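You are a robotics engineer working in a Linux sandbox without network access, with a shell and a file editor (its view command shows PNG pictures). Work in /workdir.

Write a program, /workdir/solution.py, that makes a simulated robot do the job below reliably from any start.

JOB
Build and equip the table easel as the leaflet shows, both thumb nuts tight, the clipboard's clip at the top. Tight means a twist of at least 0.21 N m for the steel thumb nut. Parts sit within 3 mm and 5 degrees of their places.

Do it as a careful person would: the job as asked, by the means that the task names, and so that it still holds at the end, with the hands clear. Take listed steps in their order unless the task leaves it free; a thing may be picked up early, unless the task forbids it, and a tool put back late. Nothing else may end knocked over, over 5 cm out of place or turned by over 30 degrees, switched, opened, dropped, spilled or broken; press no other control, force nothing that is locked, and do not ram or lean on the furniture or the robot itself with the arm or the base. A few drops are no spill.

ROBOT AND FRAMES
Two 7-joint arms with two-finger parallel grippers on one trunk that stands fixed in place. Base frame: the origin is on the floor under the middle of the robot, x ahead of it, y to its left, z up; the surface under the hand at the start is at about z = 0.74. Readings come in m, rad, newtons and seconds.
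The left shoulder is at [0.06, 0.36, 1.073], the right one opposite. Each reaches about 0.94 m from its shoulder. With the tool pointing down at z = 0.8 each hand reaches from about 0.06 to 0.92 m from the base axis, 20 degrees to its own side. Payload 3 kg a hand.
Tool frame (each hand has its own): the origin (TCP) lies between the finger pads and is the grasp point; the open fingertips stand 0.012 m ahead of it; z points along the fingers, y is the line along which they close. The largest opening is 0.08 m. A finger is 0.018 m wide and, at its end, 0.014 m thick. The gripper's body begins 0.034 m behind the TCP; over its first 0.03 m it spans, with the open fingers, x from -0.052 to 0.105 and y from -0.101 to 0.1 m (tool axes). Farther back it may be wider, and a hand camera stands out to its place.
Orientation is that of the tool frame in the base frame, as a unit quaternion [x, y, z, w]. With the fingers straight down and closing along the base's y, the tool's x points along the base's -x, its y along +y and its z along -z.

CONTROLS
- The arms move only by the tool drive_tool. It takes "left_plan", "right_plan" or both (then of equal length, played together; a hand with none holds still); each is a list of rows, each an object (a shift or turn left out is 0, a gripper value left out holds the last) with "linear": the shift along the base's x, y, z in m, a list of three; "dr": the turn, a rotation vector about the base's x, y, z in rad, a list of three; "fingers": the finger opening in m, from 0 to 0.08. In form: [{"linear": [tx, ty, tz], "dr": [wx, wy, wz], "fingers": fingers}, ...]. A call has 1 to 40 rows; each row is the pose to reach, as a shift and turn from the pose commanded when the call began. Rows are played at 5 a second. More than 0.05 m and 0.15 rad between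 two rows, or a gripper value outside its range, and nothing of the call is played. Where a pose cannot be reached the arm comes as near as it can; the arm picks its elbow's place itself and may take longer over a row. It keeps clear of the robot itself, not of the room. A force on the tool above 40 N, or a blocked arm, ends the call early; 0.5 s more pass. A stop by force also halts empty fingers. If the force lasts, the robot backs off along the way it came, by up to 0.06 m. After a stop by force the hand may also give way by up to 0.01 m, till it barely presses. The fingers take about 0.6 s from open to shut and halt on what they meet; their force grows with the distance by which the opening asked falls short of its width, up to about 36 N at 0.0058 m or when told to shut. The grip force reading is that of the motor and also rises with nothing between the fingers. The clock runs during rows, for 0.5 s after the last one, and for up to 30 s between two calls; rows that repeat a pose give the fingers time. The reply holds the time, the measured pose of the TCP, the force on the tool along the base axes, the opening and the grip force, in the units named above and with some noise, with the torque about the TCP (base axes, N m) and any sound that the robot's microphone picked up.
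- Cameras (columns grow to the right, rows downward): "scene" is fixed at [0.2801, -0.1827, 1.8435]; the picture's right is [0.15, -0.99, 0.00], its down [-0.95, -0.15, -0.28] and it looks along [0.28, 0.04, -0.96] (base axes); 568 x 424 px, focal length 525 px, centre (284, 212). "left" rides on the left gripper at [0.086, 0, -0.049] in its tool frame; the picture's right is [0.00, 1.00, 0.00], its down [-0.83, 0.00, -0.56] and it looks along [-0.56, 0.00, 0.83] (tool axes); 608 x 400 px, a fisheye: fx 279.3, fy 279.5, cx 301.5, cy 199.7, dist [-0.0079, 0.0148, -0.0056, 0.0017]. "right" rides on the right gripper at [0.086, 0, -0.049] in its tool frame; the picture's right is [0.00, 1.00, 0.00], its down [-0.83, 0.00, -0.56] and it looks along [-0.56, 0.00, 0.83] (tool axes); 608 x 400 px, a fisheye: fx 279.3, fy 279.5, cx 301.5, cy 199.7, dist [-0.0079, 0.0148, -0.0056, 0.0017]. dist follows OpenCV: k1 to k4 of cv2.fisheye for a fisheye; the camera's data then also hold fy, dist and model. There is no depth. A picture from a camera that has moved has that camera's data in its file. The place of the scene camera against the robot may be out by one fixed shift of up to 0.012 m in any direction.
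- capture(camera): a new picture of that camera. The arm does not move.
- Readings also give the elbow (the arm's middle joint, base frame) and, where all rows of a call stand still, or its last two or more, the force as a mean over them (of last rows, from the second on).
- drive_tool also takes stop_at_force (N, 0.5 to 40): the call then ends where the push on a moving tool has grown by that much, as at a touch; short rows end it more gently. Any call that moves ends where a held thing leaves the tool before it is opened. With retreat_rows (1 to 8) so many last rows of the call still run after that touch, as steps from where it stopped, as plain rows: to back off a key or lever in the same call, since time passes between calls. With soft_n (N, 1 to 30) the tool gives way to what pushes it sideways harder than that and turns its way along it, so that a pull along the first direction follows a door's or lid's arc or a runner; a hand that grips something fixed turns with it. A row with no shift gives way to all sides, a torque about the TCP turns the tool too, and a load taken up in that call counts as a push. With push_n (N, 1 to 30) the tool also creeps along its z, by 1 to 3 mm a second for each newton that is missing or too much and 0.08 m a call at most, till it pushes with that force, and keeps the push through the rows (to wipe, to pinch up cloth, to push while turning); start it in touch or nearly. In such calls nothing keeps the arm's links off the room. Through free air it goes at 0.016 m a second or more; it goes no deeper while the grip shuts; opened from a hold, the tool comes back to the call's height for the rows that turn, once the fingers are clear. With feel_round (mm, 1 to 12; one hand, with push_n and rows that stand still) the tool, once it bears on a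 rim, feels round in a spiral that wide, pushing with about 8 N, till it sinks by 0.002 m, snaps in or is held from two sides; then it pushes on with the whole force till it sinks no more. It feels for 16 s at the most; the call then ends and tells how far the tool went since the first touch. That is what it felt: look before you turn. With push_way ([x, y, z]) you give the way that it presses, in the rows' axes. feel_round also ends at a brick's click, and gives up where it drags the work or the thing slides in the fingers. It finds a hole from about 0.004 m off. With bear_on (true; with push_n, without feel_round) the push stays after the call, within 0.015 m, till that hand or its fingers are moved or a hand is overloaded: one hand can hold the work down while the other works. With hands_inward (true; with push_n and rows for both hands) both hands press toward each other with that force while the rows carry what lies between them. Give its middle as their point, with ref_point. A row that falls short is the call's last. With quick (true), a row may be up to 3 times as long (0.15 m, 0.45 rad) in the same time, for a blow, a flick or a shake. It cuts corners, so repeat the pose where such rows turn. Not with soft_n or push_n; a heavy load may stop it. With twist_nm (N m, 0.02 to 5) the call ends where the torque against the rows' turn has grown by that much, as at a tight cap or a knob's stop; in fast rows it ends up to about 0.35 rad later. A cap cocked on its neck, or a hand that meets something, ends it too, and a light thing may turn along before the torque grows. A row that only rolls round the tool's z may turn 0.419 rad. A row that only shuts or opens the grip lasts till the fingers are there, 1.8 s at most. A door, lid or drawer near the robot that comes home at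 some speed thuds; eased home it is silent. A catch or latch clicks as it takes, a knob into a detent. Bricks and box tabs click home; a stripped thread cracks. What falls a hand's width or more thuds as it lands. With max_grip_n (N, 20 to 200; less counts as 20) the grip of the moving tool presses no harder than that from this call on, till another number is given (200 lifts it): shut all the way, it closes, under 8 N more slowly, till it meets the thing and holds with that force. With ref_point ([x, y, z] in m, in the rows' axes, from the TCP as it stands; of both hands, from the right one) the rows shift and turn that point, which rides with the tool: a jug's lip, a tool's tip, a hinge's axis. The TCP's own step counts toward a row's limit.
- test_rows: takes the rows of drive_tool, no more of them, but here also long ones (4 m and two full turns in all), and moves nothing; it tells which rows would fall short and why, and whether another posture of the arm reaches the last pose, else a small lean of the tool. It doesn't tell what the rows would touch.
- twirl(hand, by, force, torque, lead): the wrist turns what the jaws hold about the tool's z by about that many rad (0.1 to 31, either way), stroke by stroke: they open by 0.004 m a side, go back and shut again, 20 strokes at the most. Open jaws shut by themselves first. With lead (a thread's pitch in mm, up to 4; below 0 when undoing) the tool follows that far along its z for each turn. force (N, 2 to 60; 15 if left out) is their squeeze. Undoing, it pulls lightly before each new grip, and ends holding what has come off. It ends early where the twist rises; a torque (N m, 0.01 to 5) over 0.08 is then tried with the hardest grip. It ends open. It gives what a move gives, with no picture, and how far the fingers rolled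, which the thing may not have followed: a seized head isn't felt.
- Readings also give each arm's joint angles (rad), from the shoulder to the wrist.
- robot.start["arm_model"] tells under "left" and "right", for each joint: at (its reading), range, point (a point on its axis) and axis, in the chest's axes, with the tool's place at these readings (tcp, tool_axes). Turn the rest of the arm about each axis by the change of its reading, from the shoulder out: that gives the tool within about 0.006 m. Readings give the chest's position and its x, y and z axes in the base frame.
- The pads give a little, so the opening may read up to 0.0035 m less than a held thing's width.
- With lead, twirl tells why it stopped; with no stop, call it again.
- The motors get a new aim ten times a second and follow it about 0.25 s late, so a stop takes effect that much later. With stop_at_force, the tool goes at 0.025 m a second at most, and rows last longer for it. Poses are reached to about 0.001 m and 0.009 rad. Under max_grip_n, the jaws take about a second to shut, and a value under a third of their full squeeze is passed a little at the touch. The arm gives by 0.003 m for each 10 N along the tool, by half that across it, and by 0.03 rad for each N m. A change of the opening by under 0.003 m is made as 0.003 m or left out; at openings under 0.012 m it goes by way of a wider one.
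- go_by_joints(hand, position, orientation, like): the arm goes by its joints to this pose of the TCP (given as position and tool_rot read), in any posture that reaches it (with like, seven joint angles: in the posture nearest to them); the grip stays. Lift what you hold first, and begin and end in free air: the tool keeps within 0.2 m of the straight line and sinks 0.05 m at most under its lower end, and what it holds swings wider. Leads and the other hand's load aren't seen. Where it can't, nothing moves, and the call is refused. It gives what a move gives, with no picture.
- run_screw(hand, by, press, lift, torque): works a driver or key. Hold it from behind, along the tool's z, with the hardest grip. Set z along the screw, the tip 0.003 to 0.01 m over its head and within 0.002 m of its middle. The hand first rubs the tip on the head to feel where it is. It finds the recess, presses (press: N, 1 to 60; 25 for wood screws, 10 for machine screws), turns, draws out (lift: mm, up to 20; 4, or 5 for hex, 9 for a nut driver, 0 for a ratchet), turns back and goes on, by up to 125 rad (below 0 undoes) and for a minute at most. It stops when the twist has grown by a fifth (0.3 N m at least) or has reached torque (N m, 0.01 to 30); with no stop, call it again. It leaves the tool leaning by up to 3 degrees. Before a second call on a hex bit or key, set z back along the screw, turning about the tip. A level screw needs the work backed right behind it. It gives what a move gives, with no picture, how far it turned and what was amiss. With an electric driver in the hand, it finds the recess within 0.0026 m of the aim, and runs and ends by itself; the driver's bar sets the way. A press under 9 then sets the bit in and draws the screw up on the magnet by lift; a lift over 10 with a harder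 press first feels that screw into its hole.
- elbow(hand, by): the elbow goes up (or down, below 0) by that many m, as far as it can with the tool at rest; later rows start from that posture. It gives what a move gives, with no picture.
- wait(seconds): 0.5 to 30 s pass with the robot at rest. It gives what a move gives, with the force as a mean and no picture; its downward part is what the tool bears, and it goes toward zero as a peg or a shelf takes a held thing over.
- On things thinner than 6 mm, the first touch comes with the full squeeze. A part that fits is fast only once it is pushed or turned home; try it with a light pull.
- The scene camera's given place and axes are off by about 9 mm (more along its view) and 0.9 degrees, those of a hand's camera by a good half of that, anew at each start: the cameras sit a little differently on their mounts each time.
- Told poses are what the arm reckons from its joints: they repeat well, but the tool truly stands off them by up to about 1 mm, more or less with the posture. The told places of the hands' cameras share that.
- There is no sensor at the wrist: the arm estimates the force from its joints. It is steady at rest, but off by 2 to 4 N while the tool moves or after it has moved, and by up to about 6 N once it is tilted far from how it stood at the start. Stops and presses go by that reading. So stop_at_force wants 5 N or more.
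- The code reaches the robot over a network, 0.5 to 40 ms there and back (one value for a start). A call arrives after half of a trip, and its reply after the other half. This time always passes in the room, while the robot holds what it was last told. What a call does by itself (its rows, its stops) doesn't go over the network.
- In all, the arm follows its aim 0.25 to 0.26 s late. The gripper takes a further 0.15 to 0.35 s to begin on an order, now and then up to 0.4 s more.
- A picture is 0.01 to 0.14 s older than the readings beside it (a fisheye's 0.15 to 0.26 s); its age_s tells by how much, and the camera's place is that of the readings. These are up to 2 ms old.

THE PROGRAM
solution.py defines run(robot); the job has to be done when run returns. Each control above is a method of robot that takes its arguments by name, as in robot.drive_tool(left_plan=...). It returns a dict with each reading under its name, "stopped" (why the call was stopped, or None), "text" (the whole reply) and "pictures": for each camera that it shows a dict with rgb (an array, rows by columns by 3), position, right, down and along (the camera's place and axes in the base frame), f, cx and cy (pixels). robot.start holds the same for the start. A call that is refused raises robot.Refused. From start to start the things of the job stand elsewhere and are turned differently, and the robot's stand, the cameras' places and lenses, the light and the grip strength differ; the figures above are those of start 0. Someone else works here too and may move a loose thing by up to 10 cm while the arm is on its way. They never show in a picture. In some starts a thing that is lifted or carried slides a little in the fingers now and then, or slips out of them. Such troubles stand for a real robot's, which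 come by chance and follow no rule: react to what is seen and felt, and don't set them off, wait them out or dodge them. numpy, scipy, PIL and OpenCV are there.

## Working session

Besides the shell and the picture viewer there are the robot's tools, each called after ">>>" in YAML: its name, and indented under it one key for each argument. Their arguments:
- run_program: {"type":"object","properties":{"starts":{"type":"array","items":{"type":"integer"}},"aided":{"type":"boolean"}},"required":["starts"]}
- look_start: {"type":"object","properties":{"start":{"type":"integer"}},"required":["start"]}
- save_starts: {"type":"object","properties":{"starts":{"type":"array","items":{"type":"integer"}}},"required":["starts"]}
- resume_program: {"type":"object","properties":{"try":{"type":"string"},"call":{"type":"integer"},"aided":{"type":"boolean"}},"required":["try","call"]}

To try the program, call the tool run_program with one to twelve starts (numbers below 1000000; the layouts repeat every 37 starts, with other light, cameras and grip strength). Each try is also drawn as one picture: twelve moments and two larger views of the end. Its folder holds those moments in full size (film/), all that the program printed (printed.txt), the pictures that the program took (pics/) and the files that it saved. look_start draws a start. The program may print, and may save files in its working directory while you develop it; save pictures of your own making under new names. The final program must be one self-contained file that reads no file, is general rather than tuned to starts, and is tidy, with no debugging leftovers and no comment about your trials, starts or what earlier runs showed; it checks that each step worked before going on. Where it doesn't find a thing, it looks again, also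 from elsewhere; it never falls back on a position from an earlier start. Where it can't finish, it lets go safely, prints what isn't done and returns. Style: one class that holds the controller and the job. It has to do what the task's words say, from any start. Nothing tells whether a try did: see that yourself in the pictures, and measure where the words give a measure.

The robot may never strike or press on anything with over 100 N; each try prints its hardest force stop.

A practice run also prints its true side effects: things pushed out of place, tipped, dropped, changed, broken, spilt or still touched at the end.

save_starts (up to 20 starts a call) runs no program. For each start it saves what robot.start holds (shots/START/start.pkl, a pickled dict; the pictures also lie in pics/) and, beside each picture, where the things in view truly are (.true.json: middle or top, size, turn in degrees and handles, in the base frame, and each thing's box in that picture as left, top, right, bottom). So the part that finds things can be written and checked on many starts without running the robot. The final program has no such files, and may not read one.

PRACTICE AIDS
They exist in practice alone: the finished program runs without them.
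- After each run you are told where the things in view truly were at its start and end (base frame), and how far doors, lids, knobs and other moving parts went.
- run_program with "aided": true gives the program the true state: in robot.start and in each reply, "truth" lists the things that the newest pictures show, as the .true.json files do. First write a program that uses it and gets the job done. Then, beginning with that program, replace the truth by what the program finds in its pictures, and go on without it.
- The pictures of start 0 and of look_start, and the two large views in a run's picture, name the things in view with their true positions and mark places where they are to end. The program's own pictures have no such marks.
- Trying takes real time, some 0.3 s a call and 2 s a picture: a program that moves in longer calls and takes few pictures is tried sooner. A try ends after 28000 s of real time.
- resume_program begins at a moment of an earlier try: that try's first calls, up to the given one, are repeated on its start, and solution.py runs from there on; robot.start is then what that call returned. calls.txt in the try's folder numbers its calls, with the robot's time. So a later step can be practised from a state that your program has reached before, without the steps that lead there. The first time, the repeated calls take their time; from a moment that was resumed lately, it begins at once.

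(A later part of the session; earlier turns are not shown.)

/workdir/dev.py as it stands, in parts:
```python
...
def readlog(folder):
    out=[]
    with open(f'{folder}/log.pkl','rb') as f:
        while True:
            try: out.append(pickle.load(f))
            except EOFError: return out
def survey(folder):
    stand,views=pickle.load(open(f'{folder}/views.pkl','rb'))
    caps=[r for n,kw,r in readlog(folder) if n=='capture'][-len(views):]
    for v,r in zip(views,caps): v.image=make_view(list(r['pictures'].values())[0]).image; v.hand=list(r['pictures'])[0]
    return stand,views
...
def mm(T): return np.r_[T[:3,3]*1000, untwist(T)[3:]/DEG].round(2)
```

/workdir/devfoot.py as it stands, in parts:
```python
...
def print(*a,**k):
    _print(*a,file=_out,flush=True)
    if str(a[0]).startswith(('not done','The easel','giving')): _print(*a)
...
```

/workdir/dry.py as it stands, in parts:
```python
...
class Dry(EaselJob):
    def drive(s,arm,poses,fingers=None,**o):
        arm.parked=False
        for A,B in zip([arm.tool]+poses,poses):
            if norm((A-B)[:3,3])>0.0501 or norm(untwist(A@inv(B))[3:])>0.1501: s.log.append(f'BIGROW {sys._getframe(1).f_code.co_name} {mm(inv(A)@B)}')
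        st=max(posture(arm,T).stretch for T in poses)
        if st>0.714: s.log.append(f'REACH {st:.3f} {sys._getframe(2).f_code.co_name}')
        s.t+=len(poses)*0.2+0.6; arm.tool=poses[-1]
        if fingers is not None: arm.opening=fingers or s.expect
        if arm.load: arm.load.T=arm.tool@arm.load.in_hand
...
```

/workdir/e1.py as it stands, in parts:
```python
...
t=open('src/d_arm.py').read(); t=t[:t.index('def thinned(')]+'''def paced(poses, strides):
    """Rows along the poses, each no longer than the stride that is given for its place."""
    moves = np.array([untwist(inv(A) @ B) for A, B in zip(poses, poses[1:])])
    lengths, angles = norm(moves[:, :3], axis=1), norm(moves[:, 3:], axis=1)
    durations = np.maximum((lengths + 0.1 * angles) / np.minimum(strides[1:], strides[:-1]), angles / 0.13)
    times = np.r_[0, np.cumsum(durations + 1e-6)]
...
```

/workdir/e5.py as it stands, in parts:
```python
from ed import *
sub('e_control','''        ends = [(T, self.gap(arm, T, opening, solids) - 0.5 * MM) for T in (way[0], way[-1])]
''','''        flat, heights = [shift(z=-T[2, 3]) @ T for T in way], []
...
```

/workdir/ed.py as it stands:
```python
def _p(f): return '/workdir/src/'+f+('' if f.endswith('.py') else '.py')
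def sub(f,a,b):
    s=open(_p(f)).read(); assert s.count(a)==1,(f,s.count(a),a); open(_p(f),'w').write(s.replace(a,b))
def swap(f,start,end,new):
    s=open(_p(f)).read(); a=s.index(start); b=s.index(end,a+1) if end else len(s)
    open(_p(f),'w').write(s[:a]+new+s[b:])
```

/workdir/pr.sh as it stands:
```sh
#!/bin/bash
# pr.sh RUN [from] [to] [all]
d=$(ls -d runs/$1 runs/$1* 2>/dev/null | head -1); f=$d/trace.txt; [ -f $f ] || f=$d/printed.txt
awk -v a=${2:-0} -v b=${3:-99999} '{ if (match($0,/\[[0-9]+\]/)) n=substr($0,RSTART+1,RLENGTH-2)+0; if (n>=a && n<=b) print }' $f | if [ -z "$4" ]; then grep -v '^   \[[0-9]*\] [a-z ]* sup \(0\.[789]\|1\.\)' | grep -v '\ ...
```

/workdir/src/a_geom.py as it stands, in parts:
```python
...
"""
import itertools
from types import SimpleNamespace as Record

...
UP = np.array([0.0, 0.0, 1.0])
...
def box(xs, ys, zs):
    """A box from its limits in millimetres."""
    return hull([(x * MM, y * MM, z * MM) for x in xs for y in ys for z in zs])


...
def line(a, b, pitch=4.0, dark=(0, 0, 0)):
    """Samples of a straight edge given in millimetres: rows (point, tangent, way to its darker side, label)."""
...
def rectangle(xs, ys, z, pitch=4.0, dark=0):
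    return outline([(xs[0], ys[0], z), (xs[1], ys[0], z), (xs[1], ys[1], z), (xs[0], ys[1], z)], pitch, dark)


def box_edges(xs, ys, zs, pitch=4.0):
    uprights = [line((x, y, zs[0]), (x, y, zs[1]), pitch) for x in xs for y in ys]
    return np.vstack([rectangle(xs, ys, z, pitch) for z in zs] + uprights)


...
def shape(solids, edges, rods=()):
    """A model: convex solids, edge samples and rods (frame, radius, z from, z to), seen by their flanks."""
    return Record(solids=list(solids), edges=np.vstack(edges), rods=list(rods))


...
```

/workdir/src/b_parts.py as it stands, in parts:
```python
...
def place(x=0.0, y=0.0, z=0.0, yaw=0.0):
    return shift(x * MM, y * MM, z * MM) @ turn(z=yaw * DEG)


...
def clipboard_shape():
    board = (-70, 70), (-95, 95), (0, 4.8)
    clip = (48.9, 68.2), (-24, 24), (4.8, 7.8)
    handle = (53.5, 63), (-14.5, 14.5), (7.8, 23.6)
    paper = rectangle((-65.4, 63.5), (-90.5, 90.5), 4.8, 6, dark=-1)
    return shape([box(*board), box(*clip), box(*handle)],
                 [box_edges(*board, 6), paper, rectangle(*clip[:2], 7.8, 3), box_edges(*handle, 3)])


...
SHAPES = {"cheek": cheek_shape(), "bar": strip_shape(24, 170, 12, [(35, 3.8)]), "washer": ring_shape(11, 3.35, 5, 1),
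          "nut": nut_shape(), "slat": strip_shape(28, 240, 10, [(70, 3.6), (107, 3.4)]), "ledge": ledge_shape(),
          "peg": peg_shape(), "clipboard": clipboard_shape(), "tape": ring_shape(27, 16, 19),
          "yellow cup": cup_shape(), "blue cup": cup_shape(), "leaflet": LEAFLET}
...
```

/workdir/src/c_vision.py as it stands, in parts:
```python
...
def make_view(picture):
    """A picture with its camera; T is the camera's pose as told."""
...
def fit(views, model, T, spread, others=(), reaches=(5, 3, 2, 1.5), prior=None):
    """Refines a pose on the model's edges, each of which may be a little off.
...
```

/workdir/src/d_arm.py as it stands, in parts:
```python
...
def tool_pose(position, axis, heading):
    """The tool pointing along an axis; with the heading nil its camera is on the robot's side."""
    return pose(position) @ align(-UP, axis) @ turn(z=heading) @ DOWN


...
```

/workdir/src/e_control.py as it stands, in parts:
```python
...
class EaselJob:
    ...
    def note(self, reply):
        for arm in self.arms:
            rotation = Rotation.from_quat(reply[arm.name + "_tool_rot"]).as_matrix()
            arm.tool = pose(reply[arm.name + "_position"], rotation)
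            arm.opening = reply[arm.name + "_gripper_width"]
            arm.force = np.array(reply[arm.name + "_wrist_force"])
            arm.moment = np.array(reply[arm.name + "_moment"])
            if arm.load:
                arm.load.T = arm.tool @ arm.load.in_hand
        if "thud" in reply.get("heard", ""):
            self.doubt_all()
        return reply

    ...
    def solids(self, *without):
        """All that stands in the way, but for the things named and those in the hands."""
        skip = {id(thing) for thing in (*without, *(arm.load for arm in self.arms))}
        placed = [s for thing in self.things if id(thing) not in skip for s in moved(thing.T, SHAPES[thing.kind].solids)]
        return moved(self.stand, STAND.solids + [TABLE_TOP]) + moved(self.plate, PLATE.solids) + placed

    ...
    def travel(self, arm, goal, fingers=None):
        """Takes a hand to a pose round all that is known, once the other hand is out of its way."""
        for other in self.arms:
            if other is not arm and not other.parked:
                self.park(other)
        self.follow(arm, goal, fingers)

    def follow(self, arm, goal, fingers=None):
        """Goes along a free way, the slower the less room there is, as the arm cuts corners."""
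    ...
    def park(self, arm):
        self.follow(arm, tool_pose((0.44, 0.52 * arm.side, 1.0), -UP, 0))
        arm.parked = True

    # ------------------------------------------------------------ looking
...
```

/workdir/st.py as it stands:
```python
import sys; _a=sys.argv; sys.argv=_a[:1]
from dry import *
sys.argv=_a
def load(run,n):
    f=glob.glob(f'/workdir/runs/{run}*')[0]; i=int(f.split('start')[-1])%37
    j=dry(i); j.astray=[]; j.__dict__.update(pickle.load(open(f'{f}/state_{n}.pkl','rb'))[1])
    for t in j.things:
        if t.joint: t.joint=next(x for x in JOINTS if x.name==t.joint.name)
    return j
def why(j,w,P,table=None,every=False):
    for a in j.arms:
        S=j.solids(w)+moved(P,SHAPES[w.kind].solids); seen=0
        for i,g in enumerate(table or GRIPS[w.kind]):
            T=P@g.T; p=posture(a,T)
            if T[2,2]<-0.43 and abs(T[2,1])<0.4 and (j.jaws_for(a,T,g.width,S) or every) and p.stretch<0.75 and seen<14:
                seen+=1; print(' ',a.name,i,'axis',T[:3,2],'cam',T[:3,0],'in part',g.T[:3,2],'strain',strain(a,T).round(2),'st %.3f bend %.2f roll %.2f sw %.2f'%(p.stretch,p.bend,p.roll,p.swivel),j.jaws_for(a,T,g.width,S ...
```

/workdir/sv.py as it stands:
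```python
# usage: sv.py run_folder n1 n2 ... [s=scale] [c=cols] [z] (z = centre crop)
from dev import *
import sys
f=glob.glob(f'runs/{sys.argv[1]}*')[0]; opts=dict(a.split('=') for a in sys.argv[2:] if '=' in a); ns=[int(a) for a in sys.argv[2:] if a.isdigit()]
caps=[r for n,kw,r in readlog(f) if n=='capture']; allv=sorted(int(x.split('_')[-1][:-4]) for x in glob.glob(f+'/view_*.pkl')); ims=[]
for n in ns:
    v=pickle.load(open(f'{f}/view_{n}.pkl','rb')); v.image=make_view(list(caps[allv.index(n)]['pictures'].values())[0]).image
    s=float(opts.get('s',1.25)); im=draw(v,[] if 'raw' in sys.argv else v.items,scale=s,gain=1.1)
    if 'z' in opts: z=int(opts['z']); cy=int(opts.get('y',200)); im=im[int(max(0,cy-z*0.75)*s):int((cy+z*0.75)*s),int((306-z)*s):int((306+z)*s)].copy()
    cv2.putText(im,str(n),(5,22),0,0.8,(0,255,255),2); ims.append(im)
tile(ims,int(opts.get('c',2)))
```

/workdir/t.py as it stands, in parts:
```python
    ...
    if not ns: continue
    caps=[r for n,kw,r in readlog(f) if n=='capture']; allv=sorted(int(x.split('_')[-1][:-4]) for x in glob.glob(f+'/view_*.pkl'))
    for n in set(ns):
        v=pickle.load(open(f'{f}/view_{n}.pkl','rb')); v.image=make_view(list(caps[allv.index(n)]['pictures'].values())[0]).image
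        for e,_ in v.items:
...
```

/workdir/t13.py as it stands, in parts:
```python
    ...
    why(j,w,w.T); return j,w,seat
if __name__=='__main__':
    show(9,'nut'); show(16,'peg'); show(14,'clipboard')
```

```bash
cd /workdir; cat > e9.py <<'E'
from ed import *
sub('a_geom','import itertools\n','import contextlib\nimport itertools\n')
sub('b_parts','''    paper = rectangle((-65.4, 63.5), (-90.5, 90.5), 4.8, 6, dark=-1)
    return shape([box(*board), box(*clip), box(*handle)],
                 [box_edges(*board, 6), paper, rectangle(*clip[:2], 7.8, 3), box_edges(*handle, 3)])''',
'''    edges = [rectangle((-65.4, 63.5), (-90.5, 90.5), 4.8, 6, dark=-1), rectangle(*clip[:2], 7.8, 3)]
    edges += [line((70, -95, 4.8), (70, 95, 4.8), 6), line((53.5, -14.5, 23.6), (53.5, 14.5, 23.6), 3)]
    for side in (-1, 1):
        edges += [line((-70, 95 * side, 4.8), (70, 95 * side, 4.8), 6), line((53.5, 14.5 * side, 23.6), (63, 14.5 * side, 23.6), 3)]
    return shape([box(*board), box(*clip), box(*handle)], edges)''')
sub('e_control','''            arm.moment = np.array(reply[arm.name + "_moment"])
''','''            arm.moment = np.array(reply[arm.name + "_moment"])
            arm.joints = np.array(reply[arm.name + "_joint angles"])
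''')
sub('e_control','''        for other in self.arms:
            if other is not arm and not other.parked:
                self.park(other)
''','''        for other in self.arms:
            if not other.parked and (other is not arm or abs(arm.joints[2]) > 1.4 and not arm.load):
                self.park(other)
''')
sub('e_control','''        self.follow(arm, tool_pose((0.44, 0.52 * arm.side, 1.0), -UP, 0))
        arm.parked = True
''','''        """Takes a hand aside.  There its elbow, which drifts as the arm works, is set upright again."""
        aside = tool_pose((0.62, 0.53 * arm.side, 0.98), -UP, 0)
        self.follow(arm, aside)
        if abs(arm.joints[2]) > 0.4 and not arm.load:
            with contextlib.suppress(self.robot.Refused):
                self.note(self.robot.go_by_joints(hand=arm.name, position=aside[:3, 3].tolist(), orientation=[0, 1, 0, 0],
                                                  like=[0.3 * arm.side, 0.25, 0, 2.0, 0, 0.9, 0.3 * arm.side]))
        arm.parked = True
''')
E
python e9.py; sed -i 's/    def drive(s,arm,poses,fingers=None,\*\*o):/    def drive(s,arm,poses,fingers=None,**o):\n        arm.joints=np.zeros(7)/' dry.py
grep -h "clipboard" runs/027*/trace.txt | grep sup | wc -l; for r in 38 40 43 53; do ls runs/027_start$r/state* | sed 's/.*state_//; s/.pkl//' | sort -n | tr '\n' ' '; echo; grep "clipboard sup" runs/027_start$r/trace.txt | cut -c1-45 | tr '\n' ';' | sed 's/  */ /g'; echo; done
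```

```text
175
48 66 82 204 220 252 261 402 529 550 566 584 600 614 642 696 742 764 773 792 811 828 
 [746] clipboard sup 0.83 n 159 d [-0.48 -0; [764] clipboard sup 0.83 n 205 d [0.78 0.9; [832] clipboard sup 0.81 n 414 d [0.08 0.5;
51 69 83 147 161 177 192 303 413 441 455 469 485 501 565 591 609 626 657 675 
 [595] clipboard sup 0.84 n 163 d [-0.89 -1; [609] clipboard sup 0.84 n 206 d [ 0.57 -0; [678] clipboard sup 0.78 n 385 d [-0.12 -0;
43 67 83 187 203 219 235 354 466 495 517 534 550 574 588 613 641 665 699 729 754 
 [645] clipboard sup 0.85 n 155 d [-0.02 -1; [665] clipboard sup 0.85 n 210 d [ 0.81 0; [757] clipboard sup 0.77 n 373 d [ 0.24 1;
121 137 153 201 217 232 246 354 363 476 500 521 537 553 567 595 617 675 722 741 766 
 [770] clipboard sup 0.57 n 161 d [ 0.24 -1; [775] closer clipboard sup 0.57 n 20 d [0.; [775] closer clipboard sup 0.51 n 139 d [-; [779] closer clipboard sup 0.41 n 60 d [ 0; [781] closer clipboard sup 0.67 n 202 d [ ; [781] closer clipboard sup 0.66 n 400 d [-; [785] closer clipboard sup 0.59 n 182 d [ ; [785] closer clipboard sup 0.65 n 397 d [ ; [791] closer clipboard sup 0.66 n 199 d [-; [791] closer clipboard sup 0.67 n 407 d [0; [795] closer clipboard sup 0.63 n 193 d [-; [795] closer clipboard sup 0.67 n 406 d [ ; [799] closer clipboard sup 0.65 n 199 d [-; [799] closer clipboard sup 0.66 n 406 d [ ; [803] closer clipboard sup 0.66 n 203 d [ ; [803] closer clipboard sup 0.68 n 418 d [-; [843] closer clipboard sup 0.70 n 210 d [ ; [843] closer clipboard sup 0.65 n 395 d [ ; [847] closer clipboard sup 0.61 n 187 d [-; [847] closer clipboard sup 0.63 n 386 d [ ; [851] closer clipboard sup 0.73 n 221 d [ ; [851] closer clipboard sup 0.68 n 417 d [-; [855] closer clipboard sup 0.67 n 205 d [ ; [855] closer clipboard sup 0.64 n 393 d [ ;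 [875] closer clipboard sup 0.67 n 202 d [ ; [875] closer clipboard sup 0.65 n 395 d [-; [879] closer clipboard sup 0.63 n 194 d [ ; [879] closer clipboard sup 0.65 n 397 d [ ; [883] closer clipboard sup 0.66 n 199 d [ ; [883] closer clipboard sup 0.64 n 392 d [ ; [887] closer clipboard sup 0.62 n 190 d [ ; [887] closer clipboard sup 0.62 n 377 d [-; [894] closer clipboard sup 0.65 n 196 d [ ; [894] closer clipboard sup 0.66 n 404 d [0; [898] closer clipboard sup 0.62 n 190 d [ ; [898] closer clipboard sup 0.64 n 390 d [ ; [902] closer clipboard sup 0.63 n 190 d [-; [902] closer clipboard sup 0.64 n 387 d [ ; [906] closer clipboard sup 0.63 n 195 d [ ; [906] closer clipboard sup 0.65 n 397 d [ ; [912] closer clipboard sup 0.66 n 201 d [-; [912] closer clipboard sup 0.65 n 396 d [ ; [916] closer clipboard sup 0.62 n 192 d [ ; [916] closer clipboard sup 0.63 n 384 d [ ; [920] closer clipboard sup 0.65 n 196 d [ ; [920] closer clipboard sup 0.65 n 396 d [-; [924] closer clipboard sup 0.61 n 187 d [ ; [924] closer clipboard sup 0.63 n 386 d [0; [964] closer clipboard sup 0.67 n 204 d [-; [964] closer clipboard sup 0.64 n 392 d [ ; [968] closer clipboard sup 0.60 n 185 d [-; [968] closer clipboard sup 0.65 n 395 d [-; [972] closer clipboard sup 0.66 n 200 d [0; [972] closer clipboard sup 0.63 n 384 d [ ; [976] closer clipboard sup 0.66 n 202 d [-; [976] closer clipboard sup 0.66 n 400 d [ ; [996] closer clipboard sup 0.65 n 198 d [ ; [996] closer clipboard sup 0.63 n 386 d [-; [1000] closer clipboard sup 0.61 n 188 d [; [1000] closer clipboard sup 0.67 n 408 d [; [1004] closer clipboard sup 0.67 n 204 d [; [1004] closer clipboard sup 0.67 n 411 d [; [1008] closer clipboard sup 0.63 n 194 d [; [1008] closer clipboard sup 0.68 n 414 d [; [1015] closer clipboard sup 0.70 n 214 d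 [; [1015] closer clipboard sup 0.67 n 408 d [; [1019] closer clipboard sup 0.65 n 201 d [; [1019] closer clipboard sup 0.68 n 414 d [; [1023] closer clipboard sup 0.66 n 198 d [; [1023] closer clipboard sup 0.64 n 392 d [; [1027] closer clipboard sup 0.61 n 189 d [; [1027] closer clipboard sup 0.62 n 380 d [; [1033] closer clipboard sup 0.62 n 187 d [; [1033] closer clipboard sup 0.63 n 386 d [; [1037] closer clipboard sup 0.62 n 191 d [; [1037] closer clipboard sup 0.62 n 380 d [; [1041] closer clipboard sup 0.63 n 192 d [; [1041] closer clipboard sup 0.64 n 390 d [; [1045] closer clipboard sup 0.27 n 82 d [-; [1063] closer clipboard sup 0.48 n 152 d [; [1065] closer clipboard sup 0.58 n 187 d [; [1065] closer clipboard sup 0.67 n 428 d [; [1069] closer clipboard sup 0.75 n 245 d [; [1069] closer clipboard sup 0.68 n 440 d [; [1073] closer clipboard sup 0.57 n 183 d [; [1073] closer clipboard sup 0.64 n 417 d [; [1097] closer clipboard sup 0.65 n 198 d [; [1097] closer clipboard sup 0.64 n 390 d [; [1101] closer clipboard sup 0.63 n 194 d [; [1101] closer clipboard sup 0.65 n 395 d [; [1105] closer clipboard sup 0.65 n 198 d [; [1105] closer clipboard sup 0.65 n 399 d [; [1109] closer clipboard sup 0.61 n 187 d [; [1109] closer clipboard sup 0.61 n 374 d [; [1129] closer clipboard sup 0.69 n 210 d [; [1129] closer clipboard sup 0.66 n 403 d [; [1133] closer clipboard sup 0.61 n 188 d [; [1133] closer clipboard sup 0.63 n 388 d [; [1137] closer clipboard sup 0.65 n 197 d [; [1137] closer clipboard sup 0.66 n 402 d [; [1141] closer clipboard sup 0.63 n 195 d [; [1141] closer clipboard sup 0.64 n 392 d [; [1148] closer clipboard sup 0.64 n 193 d [; [1148] closer clipboard sup 0.63 n 383 d [; [1152] closer clipboard sup 0.65 n 200 d [; [1152] closer clipboard sup 0.65 n 395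 d [; [1156] closer clipboard sup 0.67 n 204 d [; [1156] closer clipboard sup 0.67 n 407 d [; [1160] closer clipboard sup 0.64 n 198 d [; [1160] closer clipboard sup 0.67 n 406 d [; [1166] closer clipboard sup 0.61 n 183 d [; [1166] closer clipboard sup 0.66 n 403 d [; [1170] closer clipboard sup 0.64 n 197 d [; [1170] closer clipboard sup 0.68 n 418 d [; [1174] closer clipboard sup 0.65 n 196 d [; [1174] closer clipboard sup 0.67 n 406 d [; [1178] closer clipboard sup 0.65 n 200 d [; [1178] closer clipboard sup 0.65 n 400 d [; [1190] closer clipboard sup 0.65 n 197 d [; [1190] closer clipboard sup 0.64 n 389 d [; [1194] closer clipboard sup 0.63 n 195 d [; [1194] closer clipboard sup 0.66 n 404 d [; [1198] closer clipboard sup 0.62 n 189 d [; [1198] closer clipboard sup 0.64 n 391 d [; [1202] closer clipboard sup 0.64 n 197 d [; [1202] closer clipboard sup 0.66 n 405 d [; [1208] closer clipboard sup 0.67 n 204 d [; [1208] closer clipboard sup 0.66 n 404 d [; [1212] closer clipboard sup 0.62 n 192 d [; [1212] closer clipboard sup 0.63 n 384 d [; [1216] closer clipboard sup 0.64 n 193 d [; [1216] closer clipboard sup 0.64 n 390 d [; [1220] closer clipboard sup 0.67 n 207 d [; [1220] closer clipboard sup 0.66 n 407 d [; [1232] closer clipboard sup 0.65 n 197 d [; [1232] closer clipboard sup 0.64 n 392 d [; [1236] closer clipboard sup 0.64 n 198 d [; [1236] closer clipboard sup 0.65 n 397 d [; [1240] closer clipboard sup 0.65 n 196 d [; [1240] closer clipboard sup 0.65 n 397 d [; [1244] closer clipboard sup 0.61 n 189 d [; [1244] closer clipboard sup 0.64 n 392 d [; [1250] closer clipboard sup 0.67 n 204 d [; [1250] closer clipboard sup 0.65 n 396 d [; [1254] closer clipboard sup 0.66 n 205 d [; [1254] closer clipboard sup 0.65 n 399 d [; [1258] closer clipboard sup 0.69 n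 208 d [; [1258] closer clipboard sup 0.66 n 401 d [; [1262] closer clipboard sup 0.64 n 196 d [; [1262] closer clipboard sup 0.67 n 411 d [; [1274] closer clipboard sup 0.67 n 204 d [; [1274] closer clipboard sup 0.66 n 406 d [; [1278] closer clipboard sup 0.65 n 201 d [; [1278] closer clipboard sup 0.67 n 407 d [; [1282] closer clipboard sup 0.68 n 208 d [; [1282] closer clipboard sup 0.66 n 407 d [; [1286] closer clipboard sup 0.65 n 200 d [; [1286] closer clipboard sup 0.66 n 401 d [; [1292] closer clipboard sup 0.64 n 194 d [; [1292] closer clipboard sup 0.64 n 390 d [; [1296] closer clipboard sup 0.70 n 216 d [; [1296] closer clipboard sup 0.69 n 424 d [; [1300] closer clipboard sup 0.70 n 214 d [; [1300] closer clipboard sup 0.66 n 403 d [; [1304] closer clipboard sup 0.65 n 199 d [; [1304] closer clipboard sup 0.66 n 401 d [;
```

```bash
cd /workdir; cat > j2.py <<'E'
from st import *
from dev import readlog
def views(run,ns):
    f=glob.glob(f'runs/{run}*')[0]; caps=[r for n,kw,r in readlog(f) if n=='capture']; allv=sorted(int(x.split('_')[-1][:-4]) for x in glob.glob(f+'/view_*.pkl')); out=[]
    for n in ns:
        v=pickle.load(open(f'{f}/view_{n}.pkl','rb')); v.image=make_view(list(caps[allv.index(n)]['pictures'].values())[0]).image; out.append(v)
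    return out
if __name__=='__main__':
  for run,items in (('027_start38',[(742,746),(764,764),(828,832)]),('027_start43',[(641,645),(665,665),(754,757)]),('027_start53',[(766,770),(766,781),(766,785),(766,791),(766,1069)])):
    vs=views(run,[b for a,b in items])
    for (a,b),v in zip(items,vs):
        j=load(run,a); t=[t for t in j.things if t.kind=='clipboard'][0]; o=j.solids(t)
        F=lambda T: fit([v],SHAPES['clipboard'],T,(3,3,.7,.7,.7,2),o,(6,4,2.5,1.5))
        r=F(t.T); print(run,b,'%.2f n%d'%(r.support,r.count),mm(inv(t.T)@r.T),'| wrong',' '.join('%.2f(%d)'%(x.support,1000*norm((x.T-r.T)[:3,3])) for x in [F(r.T@place(*d)) for d in((8,0),(-8,0),(0,8),(0,-15),(0,40),(25,0),(0,0,0,8))]))
E
python j2.py
```

```text
027_start38 746 0.91 n145 [-0.5 -0.5  0.8  0.   0.  -0.1] | wrong 0.52(7) 0.61(5) 0.61(4) 0.48(14) 0.20(40) 0.48(27) 0.50(4)
027_start38 764 0.90 n192 [0.8 0.9 0.2 0.2 0.4 0. ] | wrong 0.67(6) 0.70(6) 0.65(4) 0.50(13) 0.31(39) 0.54(24) 0.77(0)
027_start38 832 0.86 n176 [ 0.6  0.9 -0.5  0.1  0.1 -0.1] | wrong 0.66(6) 0.71(6) 0.62(4) 0.45(13) 0.30(39) 0.51(26) 0.37(3)
027_start43 645 0.93 n142 [-0.  -1.7  1.1 -0.1  0.   0. ] | wrong 0.52(7) 0.55(5) 0.62(4) 0.49(13) 0.31(40) 0.43(27) 0.44(4)
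027_start43 665 0.91 n195 [ 0.8  0.2 -0.1  0.   0.3 -0.3] | wrong 0.68(6) 0.65(3) 0.66(4) 0.48(13) 0.30(39) 0.45(25) 0.65(1)
027_start43 757 0.92 n168 [ 0.1 -0.2 -0.2  0.   0.  -0.1] | wrong 0.61(6) 0.67(6) 0.61(4) 0.52(14) 0.20(42) 0.46(25) 0.40(2)
027_start53 770 0.74 n156 [-0.7 -1.3  0.8 -0.  -0.1  0. ] | wrong 0.36(7) 0.49(6) 0.44(4) 0.51(15) 0.32(41) 0.30(23) 0.25(1)
027_start53 781 0.88 n175 [ 0.4 -1.3  0.6 -0.1  0.1 -0. ] | wrong 0.87(0) 0.69(4) 0.58(4) 0.41(13) 0.39(40) 0.38(22) 0.54(3)
027_start53 785 0.78 n164 [-0.  -0.9  0.3 -0.1 -0.  -0.1] | wrong 0.45(7) 0.53(5) 0.63(4) 0.52(17) 0.39(41) 0.30(27) 0.30(2)
027_start53 791 0.89 n178 [ 0.5 -1.3  0.6 -0.   0.1  0. ] | wrong 0.90(0) 0.76(4) 0.60(4) 0.43(13) 0.35(40) 0.38(22) 0.55(3)
027_start53 1069 0.70 n139 [-0.  -1.   0.4  0.1  0.1  0. ] | wrong 0.43(6) 0.46(5) 0.66(4) 0.59(14) 0.32(38) 0.22(19) 0.44(2)
```

```bash
cd /workdir; ./pr.sh 027_start38 82 205 all | grep -v "sits\|error\|after" | cut -c1-150 | head -90
```

```text
 [82] easel sup 0.93 n 484 d [ 0.12 -0.32 -0.08 0.08 0.03 -0.11] 
 [82] cheek sup 0.88 n 194 d [-0.76 0.48 -0.2 0.15 -0.12 -0.06] 
== [82] t=210 cpu=43 right cheek TRUE d=[ 0.5 -0.7 -1. ] tilt 0 vs 0
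 [82] way 23 [-110. -10. 0. 0. 0. 52.5]
 [82] shelve washer right [-195.07 139.93 -16. 0. 0. 0. ] [ 0. 0. 13.2 0. 0. 0. ]
 [85] washer sup 0.96 n 46 d [ 0.34 -0.31 -0.01 0.01 -0.09 0. ] 
 [90] load sup 0.98 n 39 d [-0.36 -0.02 -0.03 0. -0.03 0. ] 
 [92] load sup 0.98 n 39 d [ 0.05 0.01 -0. 0. -0.03 -0. ] 
 [97] washer sup 0.96 n 46 d [ 0.59 0.25 0.08 -0.15 -0.19 -0. ] 
 [97] drag washer left [-0. 0.02 0. ] [ 0. 0. 17.3 0. 0. 0. ]
 [100] washer sup 0.97 n 36 d [-0.04 0.14 0.1 -0.1 -0.12 0. ] 
 [105] washer sup 0.90 n 28 d [-0.41 -0.14 -0.03 -0.02 -0.12 -0. ] 
 [105] shelve nut left [-95.11 36.63 0.16 0.01 -0.09 -0.55] [ 0. 0. 18.8 -0. -0. -150. ]
 [107] nut sup 0.90 n 57 d [-0.08 0.4 0.04 -0.04 -0.07 -0. ] 
 [112] load sup 0.95 n 40 d [-0.32 -0.01 -0.06 -0.04 -0.02 -0. ] 
 [114] load sup 0.97 n 39 d [ 0.01 0. -0.02 -0.05 0. -0. ] 
 [119] nut sup 0.92 n 45 d [ 0.37 -0.57 0.04 0.12 0.07 0. ] 
 [119] handle left [ 10. 70. 56.64 -31.26 0. 177.27] 0.059
 [121] easel sup 0.84 n 642 d [-0.12 0.51 -0.32 -0.04 0.01 0.08] 
 [125] easel sup 0.81 n 404 d [ 0.35 -0.44 0.39 0.25 0.11 0.14] 
 [125] plate [-0.84 0.19 0.38 0.22 0.02 -0.33] 0.0118 [-1.5 0. 2.7] [-0.08 -0.09 -0.11]
 [127] easel sup 0.70 n 377 d [-1.64 0.38 -0.32 0.32 -0.04 -1.78] 
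 [127] plate [-26.66 -14.57 0.8 0.27 -0.35 7.43] 0.0123 [0.8 1.6 1.1] [-0.23 -0.1 -0.63]
 [129] easel sup 0.62 n 315 d [-5.37 1.35 0.44 0.55 -0.11 -4.99] 
 [129] plate [-56.29 -21.58 0.62 0.5 0.04 17.28] 0.0138 [ 0.9 -1.5 -0.7] [-0.23 -0.16 -0.69]
trouble: the plate doesn't follow the hand
 [131] recover
 [132] way 14 [-115. -5. 0. 0. 0. 50.]
 [132] shelve peg right [-139.33 -236.33 -16. 0. 0. 0. ] [ 0. 0. 25.9 -1.57 11.93 14.95]
 [135] peg sup 0.87 n 43 d [ 0.26 -0.17 0.73 0.09 0.36 -0. ] 
 [140] load sup 0.91 n 20 d [ 0.09 -0.04 -0.01 0.03 0.13 0.01] 
 [142] load sup 0.90 n 20 d [ 1.23 -0.03 0.08 0.06 0.01 0.02] 
 [147] peg sup 0.82 n 40 d [ 0.78 0.9 0.36 -0.04 0.4 -0. ] 
 [147] handle right [ 10. -70. 54.3 0. -0. -0. ] 0.114
 [149] easel sup 0.81 n 456 d [ 0.25 0.56 0.01 -0.46 -0.19 -0.05] 
 [153] easel sup 0.86 n 324 d [ 0.63 -0.06 -0.04 -0.04 0.17 -0.12] 
 [153] plate [-55.6 -20.85 0.61 -0. -0.06 17.11] 0.0118 [ 0.2 -0.9 0.7] [0.08 0.05 0.05]
 [155] easel sup 0.74 n 320 d [12. -0.51 -0.6 0.03 -0.05 -9.31] 
 [155] plate [-62.25 -15.2 0.47 0.03 -0.12 20.09] 0.0145 [ 3.3 -2.9 1. ] [ 0.01 0.11 -0.58]
trouble: the plate doesn't follow the hand
 [157] recover
 [158] way 13 [-115. -5. 0. 0. 0. 50.]
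 [158] handle right [-55. 70. 30.3 -0. 0. 0. ] 0.113
 [160] easel sup 0.84 n 432 d [-0.56 -0.91 -0.1 -0.05 0.01 0.02] 
 [164] easel sup 0.80 n 198 d [ 0.05 0.23 -0.15 0.07 0.02 -0.01] 
 [164] plate [-62.49 -16.02 0.22 0.05 -0.09 20.1 ] 0.0118 [-0.5 0.4 0.8] [0.01 0.05 0.07]
 [166] easel sup 0.73 n 235 d [-4.25 -4.07 -0.96 0.02 -0.08 -4.39] 
 [166] plate [-80.56 -26.03 0.31 -0.09 -0.09 27.37] 0.013 [ 3.2 -2.6 0.4] [-0.05 0.14 -0.43]
trouble: the plate doesn't follow the hand
 [168] recover
 [169] shelve bar left [-72. 271. -6. 0. 0. 0.] [ 0. -20. 10.3 0. 0. -90. ]
 [172] bar sup 1.00 n 81 d [-0.27 0.1 0.54 0.24 0.08 0.05] 
 [177] load sup 0.93 n 65 d [-0.15 -0. -0.13 -0.02 -0.26 -0.16] 
 [179] load sup 0.95 n 66 d [ 0.06 0. -0.09 0. -0.04 0. ] 
 [184] bar sup 1.00 n 81 d [ 0.78 0.47 0.41 0.24 -0.09 0.22] 
 [184] recover
 [187] bar sup 0.97 n 93 d [-0.32 -0.82 -0.16 -0.26 0.12 -0.13] 
 [192] load sup 0.91 n 77 d [-0.26 -0.01 -0.28 -0.03 0.09 -0.02] 
 [194] easel sup 0.80 n 181 d [-1.19 0.11 -0.01 0.06 -0. -0.11] 
 [194] load sup 0.96 n 82 d [ 1.07 0.04 2.37 0.06 -0.04 -0.05] 
 [196] easel sup 0.90 n 198 d [-0.24 -0.08 -0.24 0.03 0.04 0.09] 
 [196] load sup 0.93 n 79 d [-0. 0.01 0.01 0.02 -0.01 -0.01] 
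 [198] easel sup 0.87 n 190 d [ 0.06 -0.06 0.24 0.08 0.02 0.1 ] 
 [198] load sup 0.96 n 82 d [-0.01 -0. 0.01 -0.04 0.01 0.01] 
 [201] easel sup 0.86 n 154 d [-0.38 -0.8 -0.33 -0.2 -0.01 0.13] 
 [201] load sup 0.96 n 53 d [-0.04 -0.03 0.02 0.02 0.18 -0.08] 
 [201] seated [ 1.03 0.42 0.19 0.21 0.34 -0.02]
 [204] easel sup 0.65 n 195 d [ 0.61 0.55 0.32 0.13 0. -0.02] 
 [204] bar sup 0.91 n 74 d [ 0.14 0.28 -0.2 0.06 0.31 -0.03] 
== [204] t=436 cpu=74 clamp bar TRUE d=[ 0.3 -0.8 -0.6] tilt 0 vs 0
```

```bash
cd /workdir; for r in 026_start14 026_start6 026_start16 027_start38 027_start40 027_start43 027_start51 027_start53; do echo "== $r"; ./pr.sh $r 0 9999 all | grep "\] way\|handle\|\] plate\|follow" | awk '/\] plate/{gsub(/[][]/," "); printf "(%d %d %d|%.1f %.2f) ", $3,$4,$8,$9*1000,$NF; next} {printf "\n%s ", $0}' | sed 's/ 0\. 0\. 0\. / /' | cut -c1-420; echo; done
```

```text
== 026_start14

 [98] way 25 [-120. -10. 60.] 
 [154] handle right [ 10. 70. 56.64 0. -20. 0. ] 0.062 (1 1 0|11.8 -0.08) (-27 -15 10|11.8 -0.67) (-52 -20 23|12.0 -1.14) (-73 -19 38|11.9 -0.71) (-98 -3 51|11.8 -0.70) (-121 -9 59|11.8 -0.57) 
 [520] way 26 [0. 0. 0.] 
 [520] handle right [ 10. 70. 56.64 0. -20. 0. ] 0.065 (-122 -8 60|11.8 -0.19) (-99 -3 51|11.8 0.11) (-75 -19 37|11.8 0.31) (-49 -20 25|11.8 0.33) (-24 -14 12|11.8 0.34) (0 0 0|11.8 0.41) 

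== 026_start6

 [86] way 21 [-100. 5. 45.] 
 [159] handle left [ 10. 70. 55.68 -15.69 0. 179.32] 0.091 (0 0 0|11.8 -0.09) (-25 -9 5|11.8 -0.54) (-53 -12 18|12.0 -0.55) (-74 -19 31|12.5 -0.41) (-96 6 47|11.8 -0.36) (-97 6 47|11.8 0.32) (-98 7 46|11.8 0.69) (-98 7 46|12.0 0.71) (-98 7 46|12.5 0.86) (-100 4 45|12.5 0.68) 
 [463] way 21 [0. 0. 0.] 
 [463] handle left [ 10. 70. 55.68 -15.69 0. 179.32] 0.095 (-100 4 44|11.8 -0.29) (-72 -16 34|11.8 0.16) (-48 -20 20|11.8 0.55) (-24 -14 7|12.0 0.71) (-3 0 -1|11.8 0.09) (-1 0 -1|11.8 -0.41) (-1 0 -1|11.8 -0.98) (-1 0 -1|12.3 -1.06) (-2 0 -1|12.7 -1.06) (-2 0 -1|13.2 -1.16) 
 [492] way 2 [0. 0. 0.] 
 [492] handle right [-55. -70. 30.3 -0. -0. 0. ] 0.033 (-1 0 -1|11.8 0.03) (0 0 0|11.8 -0.14) (1 0 0|11.8 -0.14) (1 -1 0|11.8 -0.37) (1 -1 0|11.8 -0.61) (0 0 0|11.8 -0.55) 

== 026_start16

 [144] way 13 [-50. -40. 30.] 
 [187] handle left [-55. 70. 30.3 -0. -0. 0. ] 0.056 (0 2 0|11.8 0.07) (-19 -14 9|12.2 -0.47) (-42 -34 22|13.2 -0.35) (-50 -43 27|13.9 -0.46) (-50 -43 27|14.4 -0.77) (-51 -42 27|15.1 -0.76) (-51 -42 27|16.1 -0.84) (-51 -43 27|16.8 -0.93) 
 [509] way 13 [0. 0. 0.] 
 [509] handle left [ 10. 70. 55.68 -15.69 0. 179.32] 0.098 (-50 -40 27|11.8 0.11) (-23 -17 18|11.8 0.40) (-6 -10 9|12.7 0.82) (2 0 2|13.4 0.59) (2 0 2|14.2 0.90) (1 0 1|14.6 0.73) (1 0 1|15.1 0.86) (0 0 0|15.4 1.05) 
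 [535] way 2 [0. 0. 0.] 
 [535] handle right [ 10. -70. 54.3 -0. 0. -0. ] 0.019 (1 0 0|11.8 0.13) (0 0 0|11.8 0.32) (0 0 0|11.8 0.35) 
 [679] way 4 [15. 0. 0.] 
 [679] handle right [ 9.34 -70.07 54.83 -0.34 -9.8 -0.15] 0.053 (0 0 0|11.8 0.11) (12 0 1|11.8 0.46) (14 0 0|12.0 0.56) 

== 027_start38

 [82] way 23 [-110. -10. 52.5] 
 [119] handle left [ 10. 70. 56.64 -31.26 0. 177.27] 0.059 (0 0 0|11.8 -0.11) (-26 -14 7|12.3 -0.63) (-56 -21 17|13.8 -0.69) 
trouble: the plate doesn't follow the hand 
 [132] way 14 [-115. -5. 50.] 
 [147] handle right [ 10. -70. 54.3 0. -0. -0. ] 0.114 (-55 -20 17|11.8 0.05) (-62 -15 20|14.5 -0.58) 
trouble: the plate doesn't follow the hand 
 [158] way 13 [-115. -5. 50.] 
 [158] handle right [-55. 70. 30.3 -0. 0. 0. ] 0.113 (-62 -16 20|11.8 0.07) (-80 -26 27|13.0 -0.43) 
trouble: the plate doesn't follow the hand 
 [529] way 18 [0. 0. 0.] 
 [529] handle left [ 10. 70. 56.64 -31.26 0. 177.27] 0.102 (-83 -25 27|12.0 -0.29) (-57 -15 21|12.0 0.13) (-33 -14 13|12.5 0.09) (-8 -6 3|13.0 0.39) (0 0 0|13.0 0.39) (0 0 0|13.0 0.42) 

== 027_start40

 [83] way 21 [-100. 5. 45.] 
 [120] handle left [ 10. 70. 55.68 -15.69 0. 179.32] 0.094 (0 1 0|12.0 0.09) (-25 -4 6|11.6 -0.32) (-52 -18 17|12.0 -0.53) (-78 -21 30|12.8 -0.50) (-96 4 47|12.0 -0.60) (-96 7 47|12.0 -0.01) (-97 8 47|12.0 0.47) (-97 8 47|12.0 0.70) (-97 7 46|12.4 0.88) (-99 5 45|12.8 0.73) 
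 [413] way 21 [0. 0. 0.] 
 [413] handle left [ 10. 70. 55.68 -15.69 0. 179.32] 0.095 (-99 4 45|11.6 0.17) (-72 -16 34|12.0 0.50) (-48 -20 20|12.0 0.64) (-24 -13 8|12.0 0.67) (-2 1 -1|12.0 0.19) (-2 1 -1|11.6 -0.16) (-2 1 -1|12.0 -0.63) (-1 -1 0|12.0 -0.71) (-1 -1 0|12.0 -0.98) (0 0 0|12.4 -0.71) 

== 027_start43

 [83] way 21 [-100. 5. 45.] 
 [157] handle left [ 10. 70. 55.68 -15.69 0. 179.32] 0.095 (0 0 0|11.6 -0.07) (-25 -9 6|11.6 -0.43) (-52 -11 18|11.9 -0.66) (-74 -19 31|12.2 -0.66) (-97 5 47|11.9 -0.60) (-98 5 46|11.6 0.07) (-98 7 46|11.9 0.40) (-98 7 46|11.9 0.76) (-98 6 46|11.9 0.78) (-98 6 45|12.2 0.88) 
 [466] way 21 [0. 0. 0.] 
 [466] handle left [ 10. 70. 55.68 -15.69 0. 179.32] 0.095 (-100 4 45|11.6 -0.42) (-72 -17 34|11.9 0.28) (-49 -19 20|11.9 0.63) (-23 -16 8|12.2 0.80) (-2 2 -2|11.6 0.35) (-2 1 -2|11.6 -0.27) (0 0 -1|11.9 -0.35) (-1 0 0|11.9 -0.72) (-1 0 0|12.2 -0.81) (-1 0 0|12.5 -0.87) 
 [495] way 2 [0. 0. 0.] 
 [495] handle right [ -40. -164. 2.3 0. 0. 90. ] 0.032 (0 0 0|24.4 -0.05) (0 0 0|24.4 -0.03) (1 0 0|24.4 -0.40) (0 0 0|24.4 -0.50) (1 0 0|24.4 -0.28) (0 0 0|24.4 -0.49) 

== 027_start51

 [83] way 25 [-120. -10. 60.] 
 [139] handle right [ 10. 70. 56.64 0. -20. 0. ] 0.062 (0 1 0|11.8 -0.04) (-28 -15 9|12.0 -0.59) (-55 -21 20|13.4 -0.64) (-76 -19 34|14.4 -0.57) (-97 -2 54|13.0 -0.74) (-117 -7 64|12.0 -0.40) (-117 -5 63|11.8 0.34) (-117 -5 63|12.5 0.69) (-117 -6 63|13.4 0.75) (-117 -6 62|14.4 0.78) (-117 -7 62|15.4 0.77) 
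 [491] way 26 [0. 0. 0.] 
 [491] handle right [ 10. 70. 56.64 0. -20. 0. ] 0.065 (-119 -12 62|11.8 0.12) (-93 -7 51|12.0 0.62) (-70 -23 37|11.8 0.43) (-44 -22 25|12.0 0.55) (-20 -14 13|12.5 0.51) (0 0 0|12.7 0.71) (0 0 0|13.0 0.72) (0 0 0|13.2 0.63) (0 0 0|13.4 0.79) (1 0 0|13.9 0.77) (0 0 0|13.9 0.86) 
 [521] way 2 [0. 0. 0.] 
 [521] handle right [ -40. -164. 2.3 0. 0. 90. ] 0.015 (0 0 0|24.2 -0.07) (0 0 0|24.2 0.10) (-1 0 0|24.2 0.23) (0 0 0|24.2 0.16) (-1 0 0|24.2 0.21) (-1 0 0|24.2 0.59) 

== 027_start53

 [153] way 12 [-40. -40. 27.5] 
 [183] handle right [-55. -70. 30.3 ] 0.104 (0 1 0|11.8 -0.17) (-4 -12 8|12.2 -0.60) (-32 -35 23|12.5 -0.88) (-37 -40 26|12.8 -0.92) (-39 -40 27|13.1 -0.90) 
 [476] way 12 [0. 0. 0.] 
 [476] handle right [-55. -70. 30.3 ] 0.1 (-40 -41 26|11.8 -0.07) (-19 -14 17|11.8 0.37) (-5 4 6|13.1 0.61) (-6 4 4|14.4 0.53) (-6 4 4|16.3 0.80) (-3 1 2|17.3 0.72) (-1 1 1|17.6 0.74) (-1 1 0|17.9 0.74) 
 [500] way 2 [0. 0. 0.] 
 [500] handle left [ 10. 70. 55.68 0. -10. 0. ] 0.023 (-1 2 0|11.8 0.12) (0 1 0|11.8 0.03) (1 0 0|11.8 -0.05) (1 0 0|11.8 -0.10) (1 0 0|11.8 0.13) (0 0 0|11.8 -0.09) 
```

```bash
cd /workdir; ./pr.sh 027_start38 642 742 all | grep -v "sits" | cut -c1-120 | awk '{printf "%s |", $0} NR%2==0{print ""}' | sed 's/  */ /g' | head -70
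```

```text
 [642] easel sup 0.79 n 290 d [ 0.12 0.11 -0.19 0.1 -0.05 -0.02] | [642] peg sup 0.81 n 30 d [ 0.01 -0.11 0.05 0.2 -0.11 -0. ] |
== [642] t=1419 cpu=145 left peg TRUE d=[ 0.5 0.3 -0.1] tilt 20 vs 20 | [644] peg sup 0.83 n 40 d [-0.37 0.16 0.27 -0.19 -0.24 0. ] |
 [649] load sup 0.96 n 23 d [-0.5 -0.03 -0.04 -0.13 0.04 -0. ] | [651] easel sup 0.72 n 542 d [ 0.36 -0.11 -0.09 -0.11 0.21 0.2 ] |
 [651] slat sup 0.84 n 50 d [-0.25 0.77 -0.04 0.07 0.02 -0.14] | [651] load sup 0.81 n 19 d [-0.08 -0.02 -0.02 -0.09 0.05 0. ] |
 [651] error [-0.38 -0.89 3.41 -0.05 0.01 0. ] | [653] easel sup 0.74 n 542 d [ 0.23 0.09 -0.08 0.02 0.03 0. ] |
 [653] slat sup 0.85 n 46 d [-0.02 0.57 -0.08 0.16 0.01 0.04] | [653] load sup 0.85 n 20 d [-0. -0.04 -0.01 -0.08 0.06 0. ] |
 [653] error [-0.06 -1.05 0.4 -0.1 0.07 0. ] | [655] easel sup 0.75 n 545 d [-0.05 -0.15 -0.01 0.01 -0.01 -0. ] |
 [655] slat sup 0.85 n 46 d [-0.08 0.18 -0.06 0.05 -0.01 0.06] | [655] load sup 0.80 n 19 d [ 0.04 -0.02 -0.01 -0.08 0.04 0. ] |
 [655] error [-0.38 -0.21 0.57 -0.13 0.16 0. ] | [657] tip sup 0.95 n 43 d [-0.17 0.36 0. 0.03 0.01 -0.01] |
 [657] step [-0.07 0.17 9.81 0.05 -0.3 -0.05] [ 0.4 -0.4 0.1] | [659] tip sup 0.99 n 44 d [-0.07 0.15 0.03 -0.25 -0.05 0.03] |
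 [659] step [ 0.59 -0.18 8.55 -0.06 0.07 -0.01] [-0.2 -2.4 3. ] | [661] tip sup 0.88 n 36 d [ 0.11 0.34 0.01 0.02 -0.02 0.08] |
 [661] step [ 0.27 -0.43 8.15 -0.17 -0.01 -0.09] [-0.6 -3.7 4.6] | [663] tip sup 0.89 n 35 d [ 0.21 0.22 0.06 -1.04 -0.04 -0.22] |
 [663] step [-0.66 -0.11 3.77 0.33 0.18 0.25] [ 0. -3.2 0.2] | [665] tip sup 0.83 n 32 d [ 0.53 0.54 0.08 -1.79 -0.05 -0.49] |
 [665] step [-0.61 0.17 4.72 -0.41 0.11 -0.11] [ 0.1 -3.8 0.9] | [667] easel sup 0.69 n 501 d [-0.15 0.43 0.32 0.1 0.07 0.09] |
 [667] slat sup 0.41 n 22 d [ 0.72 0.11 0.2 -0.24 -0.01 0.19] |trouble: the top slat isn't seen in its place |
 [667] recover | [669] load sup 0.82 n 20 d [-0.03 -0.06 -0.19 0.09 2.53 0. ] |
 [670] shelve peg right [-163.33 -80.33 -16. 0. 0. 0. ] [-0.04 -0. 24.28 1.76 -2.3 74.99] | [672] load sup 0.90 n 22 d [-0.02 -0. -0.01 0.02 -0.01 -0. ] |
 [677] peg sup 0.85 n 41 d [-0.49 0.52 0.3 -0.17 -0.07 0. ] | [677] recover |
 [680] easel sup 0.79 n 870 d [ 0.41 -0.21 -0.24 -0.15 -0.32 -0.1 ] | [680] slat sup 0.92 n 147 d [ 0.14 -2.02 0.4 -0.4 0.19 -0.03] |
 [682] peg sup 0.90 n 44 d [ 0.06 -0.05 0.34 -0.02 0.15 -0. ] | [687] load sup 0.95 n 26 d [-0.81 -0.05 -0.1 -0.06 0.05 0.02] |
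 [688] drive_tool stopped: stopped in row 9 (right hand): the held thing left the tool |trouble: the peg slipped out of the fingers |
 [689] recover | [694] closer peg sup 0.92 n 45 d [-0. -0. 0. 0. -0. 0.] |
 [694] closer peg sup 0.85 n 83 d [ 0. 0. 0. 0. -0. 0.] | [696] found peg [-143.32 -88.31 -15.46 -0.01 0.28 -0.04] 0.85 83 TRUE d=[ 0.3 -0.1 -0.4] tilt 0 vs 0 |
== [696] t=1504 cpu=161 found | [696] shelve peg left [-175.33 -56.33 -16. 0. 0. 0. ] [ 0. 0. 25.9 0. -12. 0. ] |
 [699] peg sup 0.92 n 45 d [ 0.09 -0.32 0.34 -0.1 0.16 0. ] | [704] load sup 0.90 n 25 d [-0.33 -0.07 -0.04 0.02 0.02 -0.01] |
 [706] load sup 0.87 n 24 d [-0.04 -0.01 -0.01 -0.04 -0. 0.01] | [711] peg sup 0.92 n 45 d [ 0.1 -1.1 0.55 -0.2 0.15 0. ] |
 [711] recover | [715] peg sup 0.85 n 41 d [-0.99 0.22 0.22 0. 0.14 0. ] |
 [720] load sup 0.85 n 22 d [-0.12 -0. -0.02 -0.03 0.04 0. ] | [722] easel sup 0.78 n 418 d [-0.57 0.24 -0.06 -0.03 0.16 0.06] |
 [722] slat sup 0.87 n 117 d [-0.14 0.13 0.03 0.25 0.05 0.24] | [722] load sup 0.88 n 23 d [-0.03 -0.01 -0.01 0. 0.05 -0. ] |
 [722] error [-0.54 -0.85 3.6 0.27 0.03 -0. ] | [724] easel sup 0.83 n 436 d [ 0.14 -0.1 -0.43 0.01 -0.02 0.03] |
 [724] slat sup 0.95 n 120 d [-0.01 0.05 0. 0.02 0.07 0.02] | [724] load sup 0.89 n 23 d [ 0.01 0. 0. 0. 0.06 -0. ] |
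 [724] error [ 0.83 -0.38 0.08 -0.19 0.01 0. ] | [726] easel sup 0.80 n 418 d [-0.12 -0.11 0.35 0. -0. -0.05] |
 [726] slat sup 0.89 n 112 d [-0.07 0. 0.05 0.01 0.05 0.02] | [726] load sup 0.87 n 23 d [ 0.06 -0.01 -0. -0. 0.03 -0. ] |
 [726] error [-0.63 0.47 -0.42 -0.17 0.04 0. ] | [728] easel sup 0.80 n 425 d [-0.09 0.06 -0.17 -0.02 0.03 -0. ] |
 [728] slat sup 0.94 n 120 d [ 0.06 0.02 -0.05 -0.02 0.04 -0.05] | [728] load sup 0.93 n 24 d [-0.01 0.01 -0.01 -0. 0.05 0. ] |
 [728] error [-0.11 -0.05 0.73 0.28 0.17 -0. ] | [730] tip sup 0.91 n 104 d [0.16 0.07 0.02 0.06 0.04 0.06] |
 [730] step [ 0.45 0.17 9.6 -0.15 0.06 0.19] [0.6 0. 1.2] | [732] tip sup 0.93 n 106 d [0.39 0.13 0.03 0.1 0.06 0.11] |
 [732] step [-0.22 0.28 7.5 -0.15 0.06 0.19] [ 1.1 -0.4 1.4] | [734] tip sup 0.91 n 104 d [ 0.13 -0.08 0. 0.07 0.06 0.11] |
 [734] step [-0.28 -0.29 7.35 0.39 -0.19 -0.02] [ 0.7 -0.4 0.6] | [736] tip sup 0.95 n 101 d [ 0.58 -0.31 0.07 0.03 0.07 0.23] |
 [736] step [ 0.24 -0.2 5.84 -0.34 0.06 -0.24] [ 0.5 -0.3 0.6] | [738] tip sup 0.94 n 102 d [0.28 0.17 0.03 0.04 0.06 0.09] |
 [738] step [-0.21 0.07 5.03 0.28 0.17 -0. ] [ 0.8 -0.2 0.4] | [742] easel sup 0.76 n 405 d [-0.48 -0.07 0.17 -0.01 0.11 0.13] |
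 [742] peg sup 0.84 n 32 d [ 0.19 -0.52 0.43 0.14 0.25 0. ] |== [742] t=1575 cpu=170 right peg TRUE d=[-0.1 0.5 -0.8] tilt 20 vs 20 |
```

```bash
cd /workdir; python sv.py 027_start38 651 655 659 724 s=3 z=100 y=200 c=2
```

```text
(no output)
```

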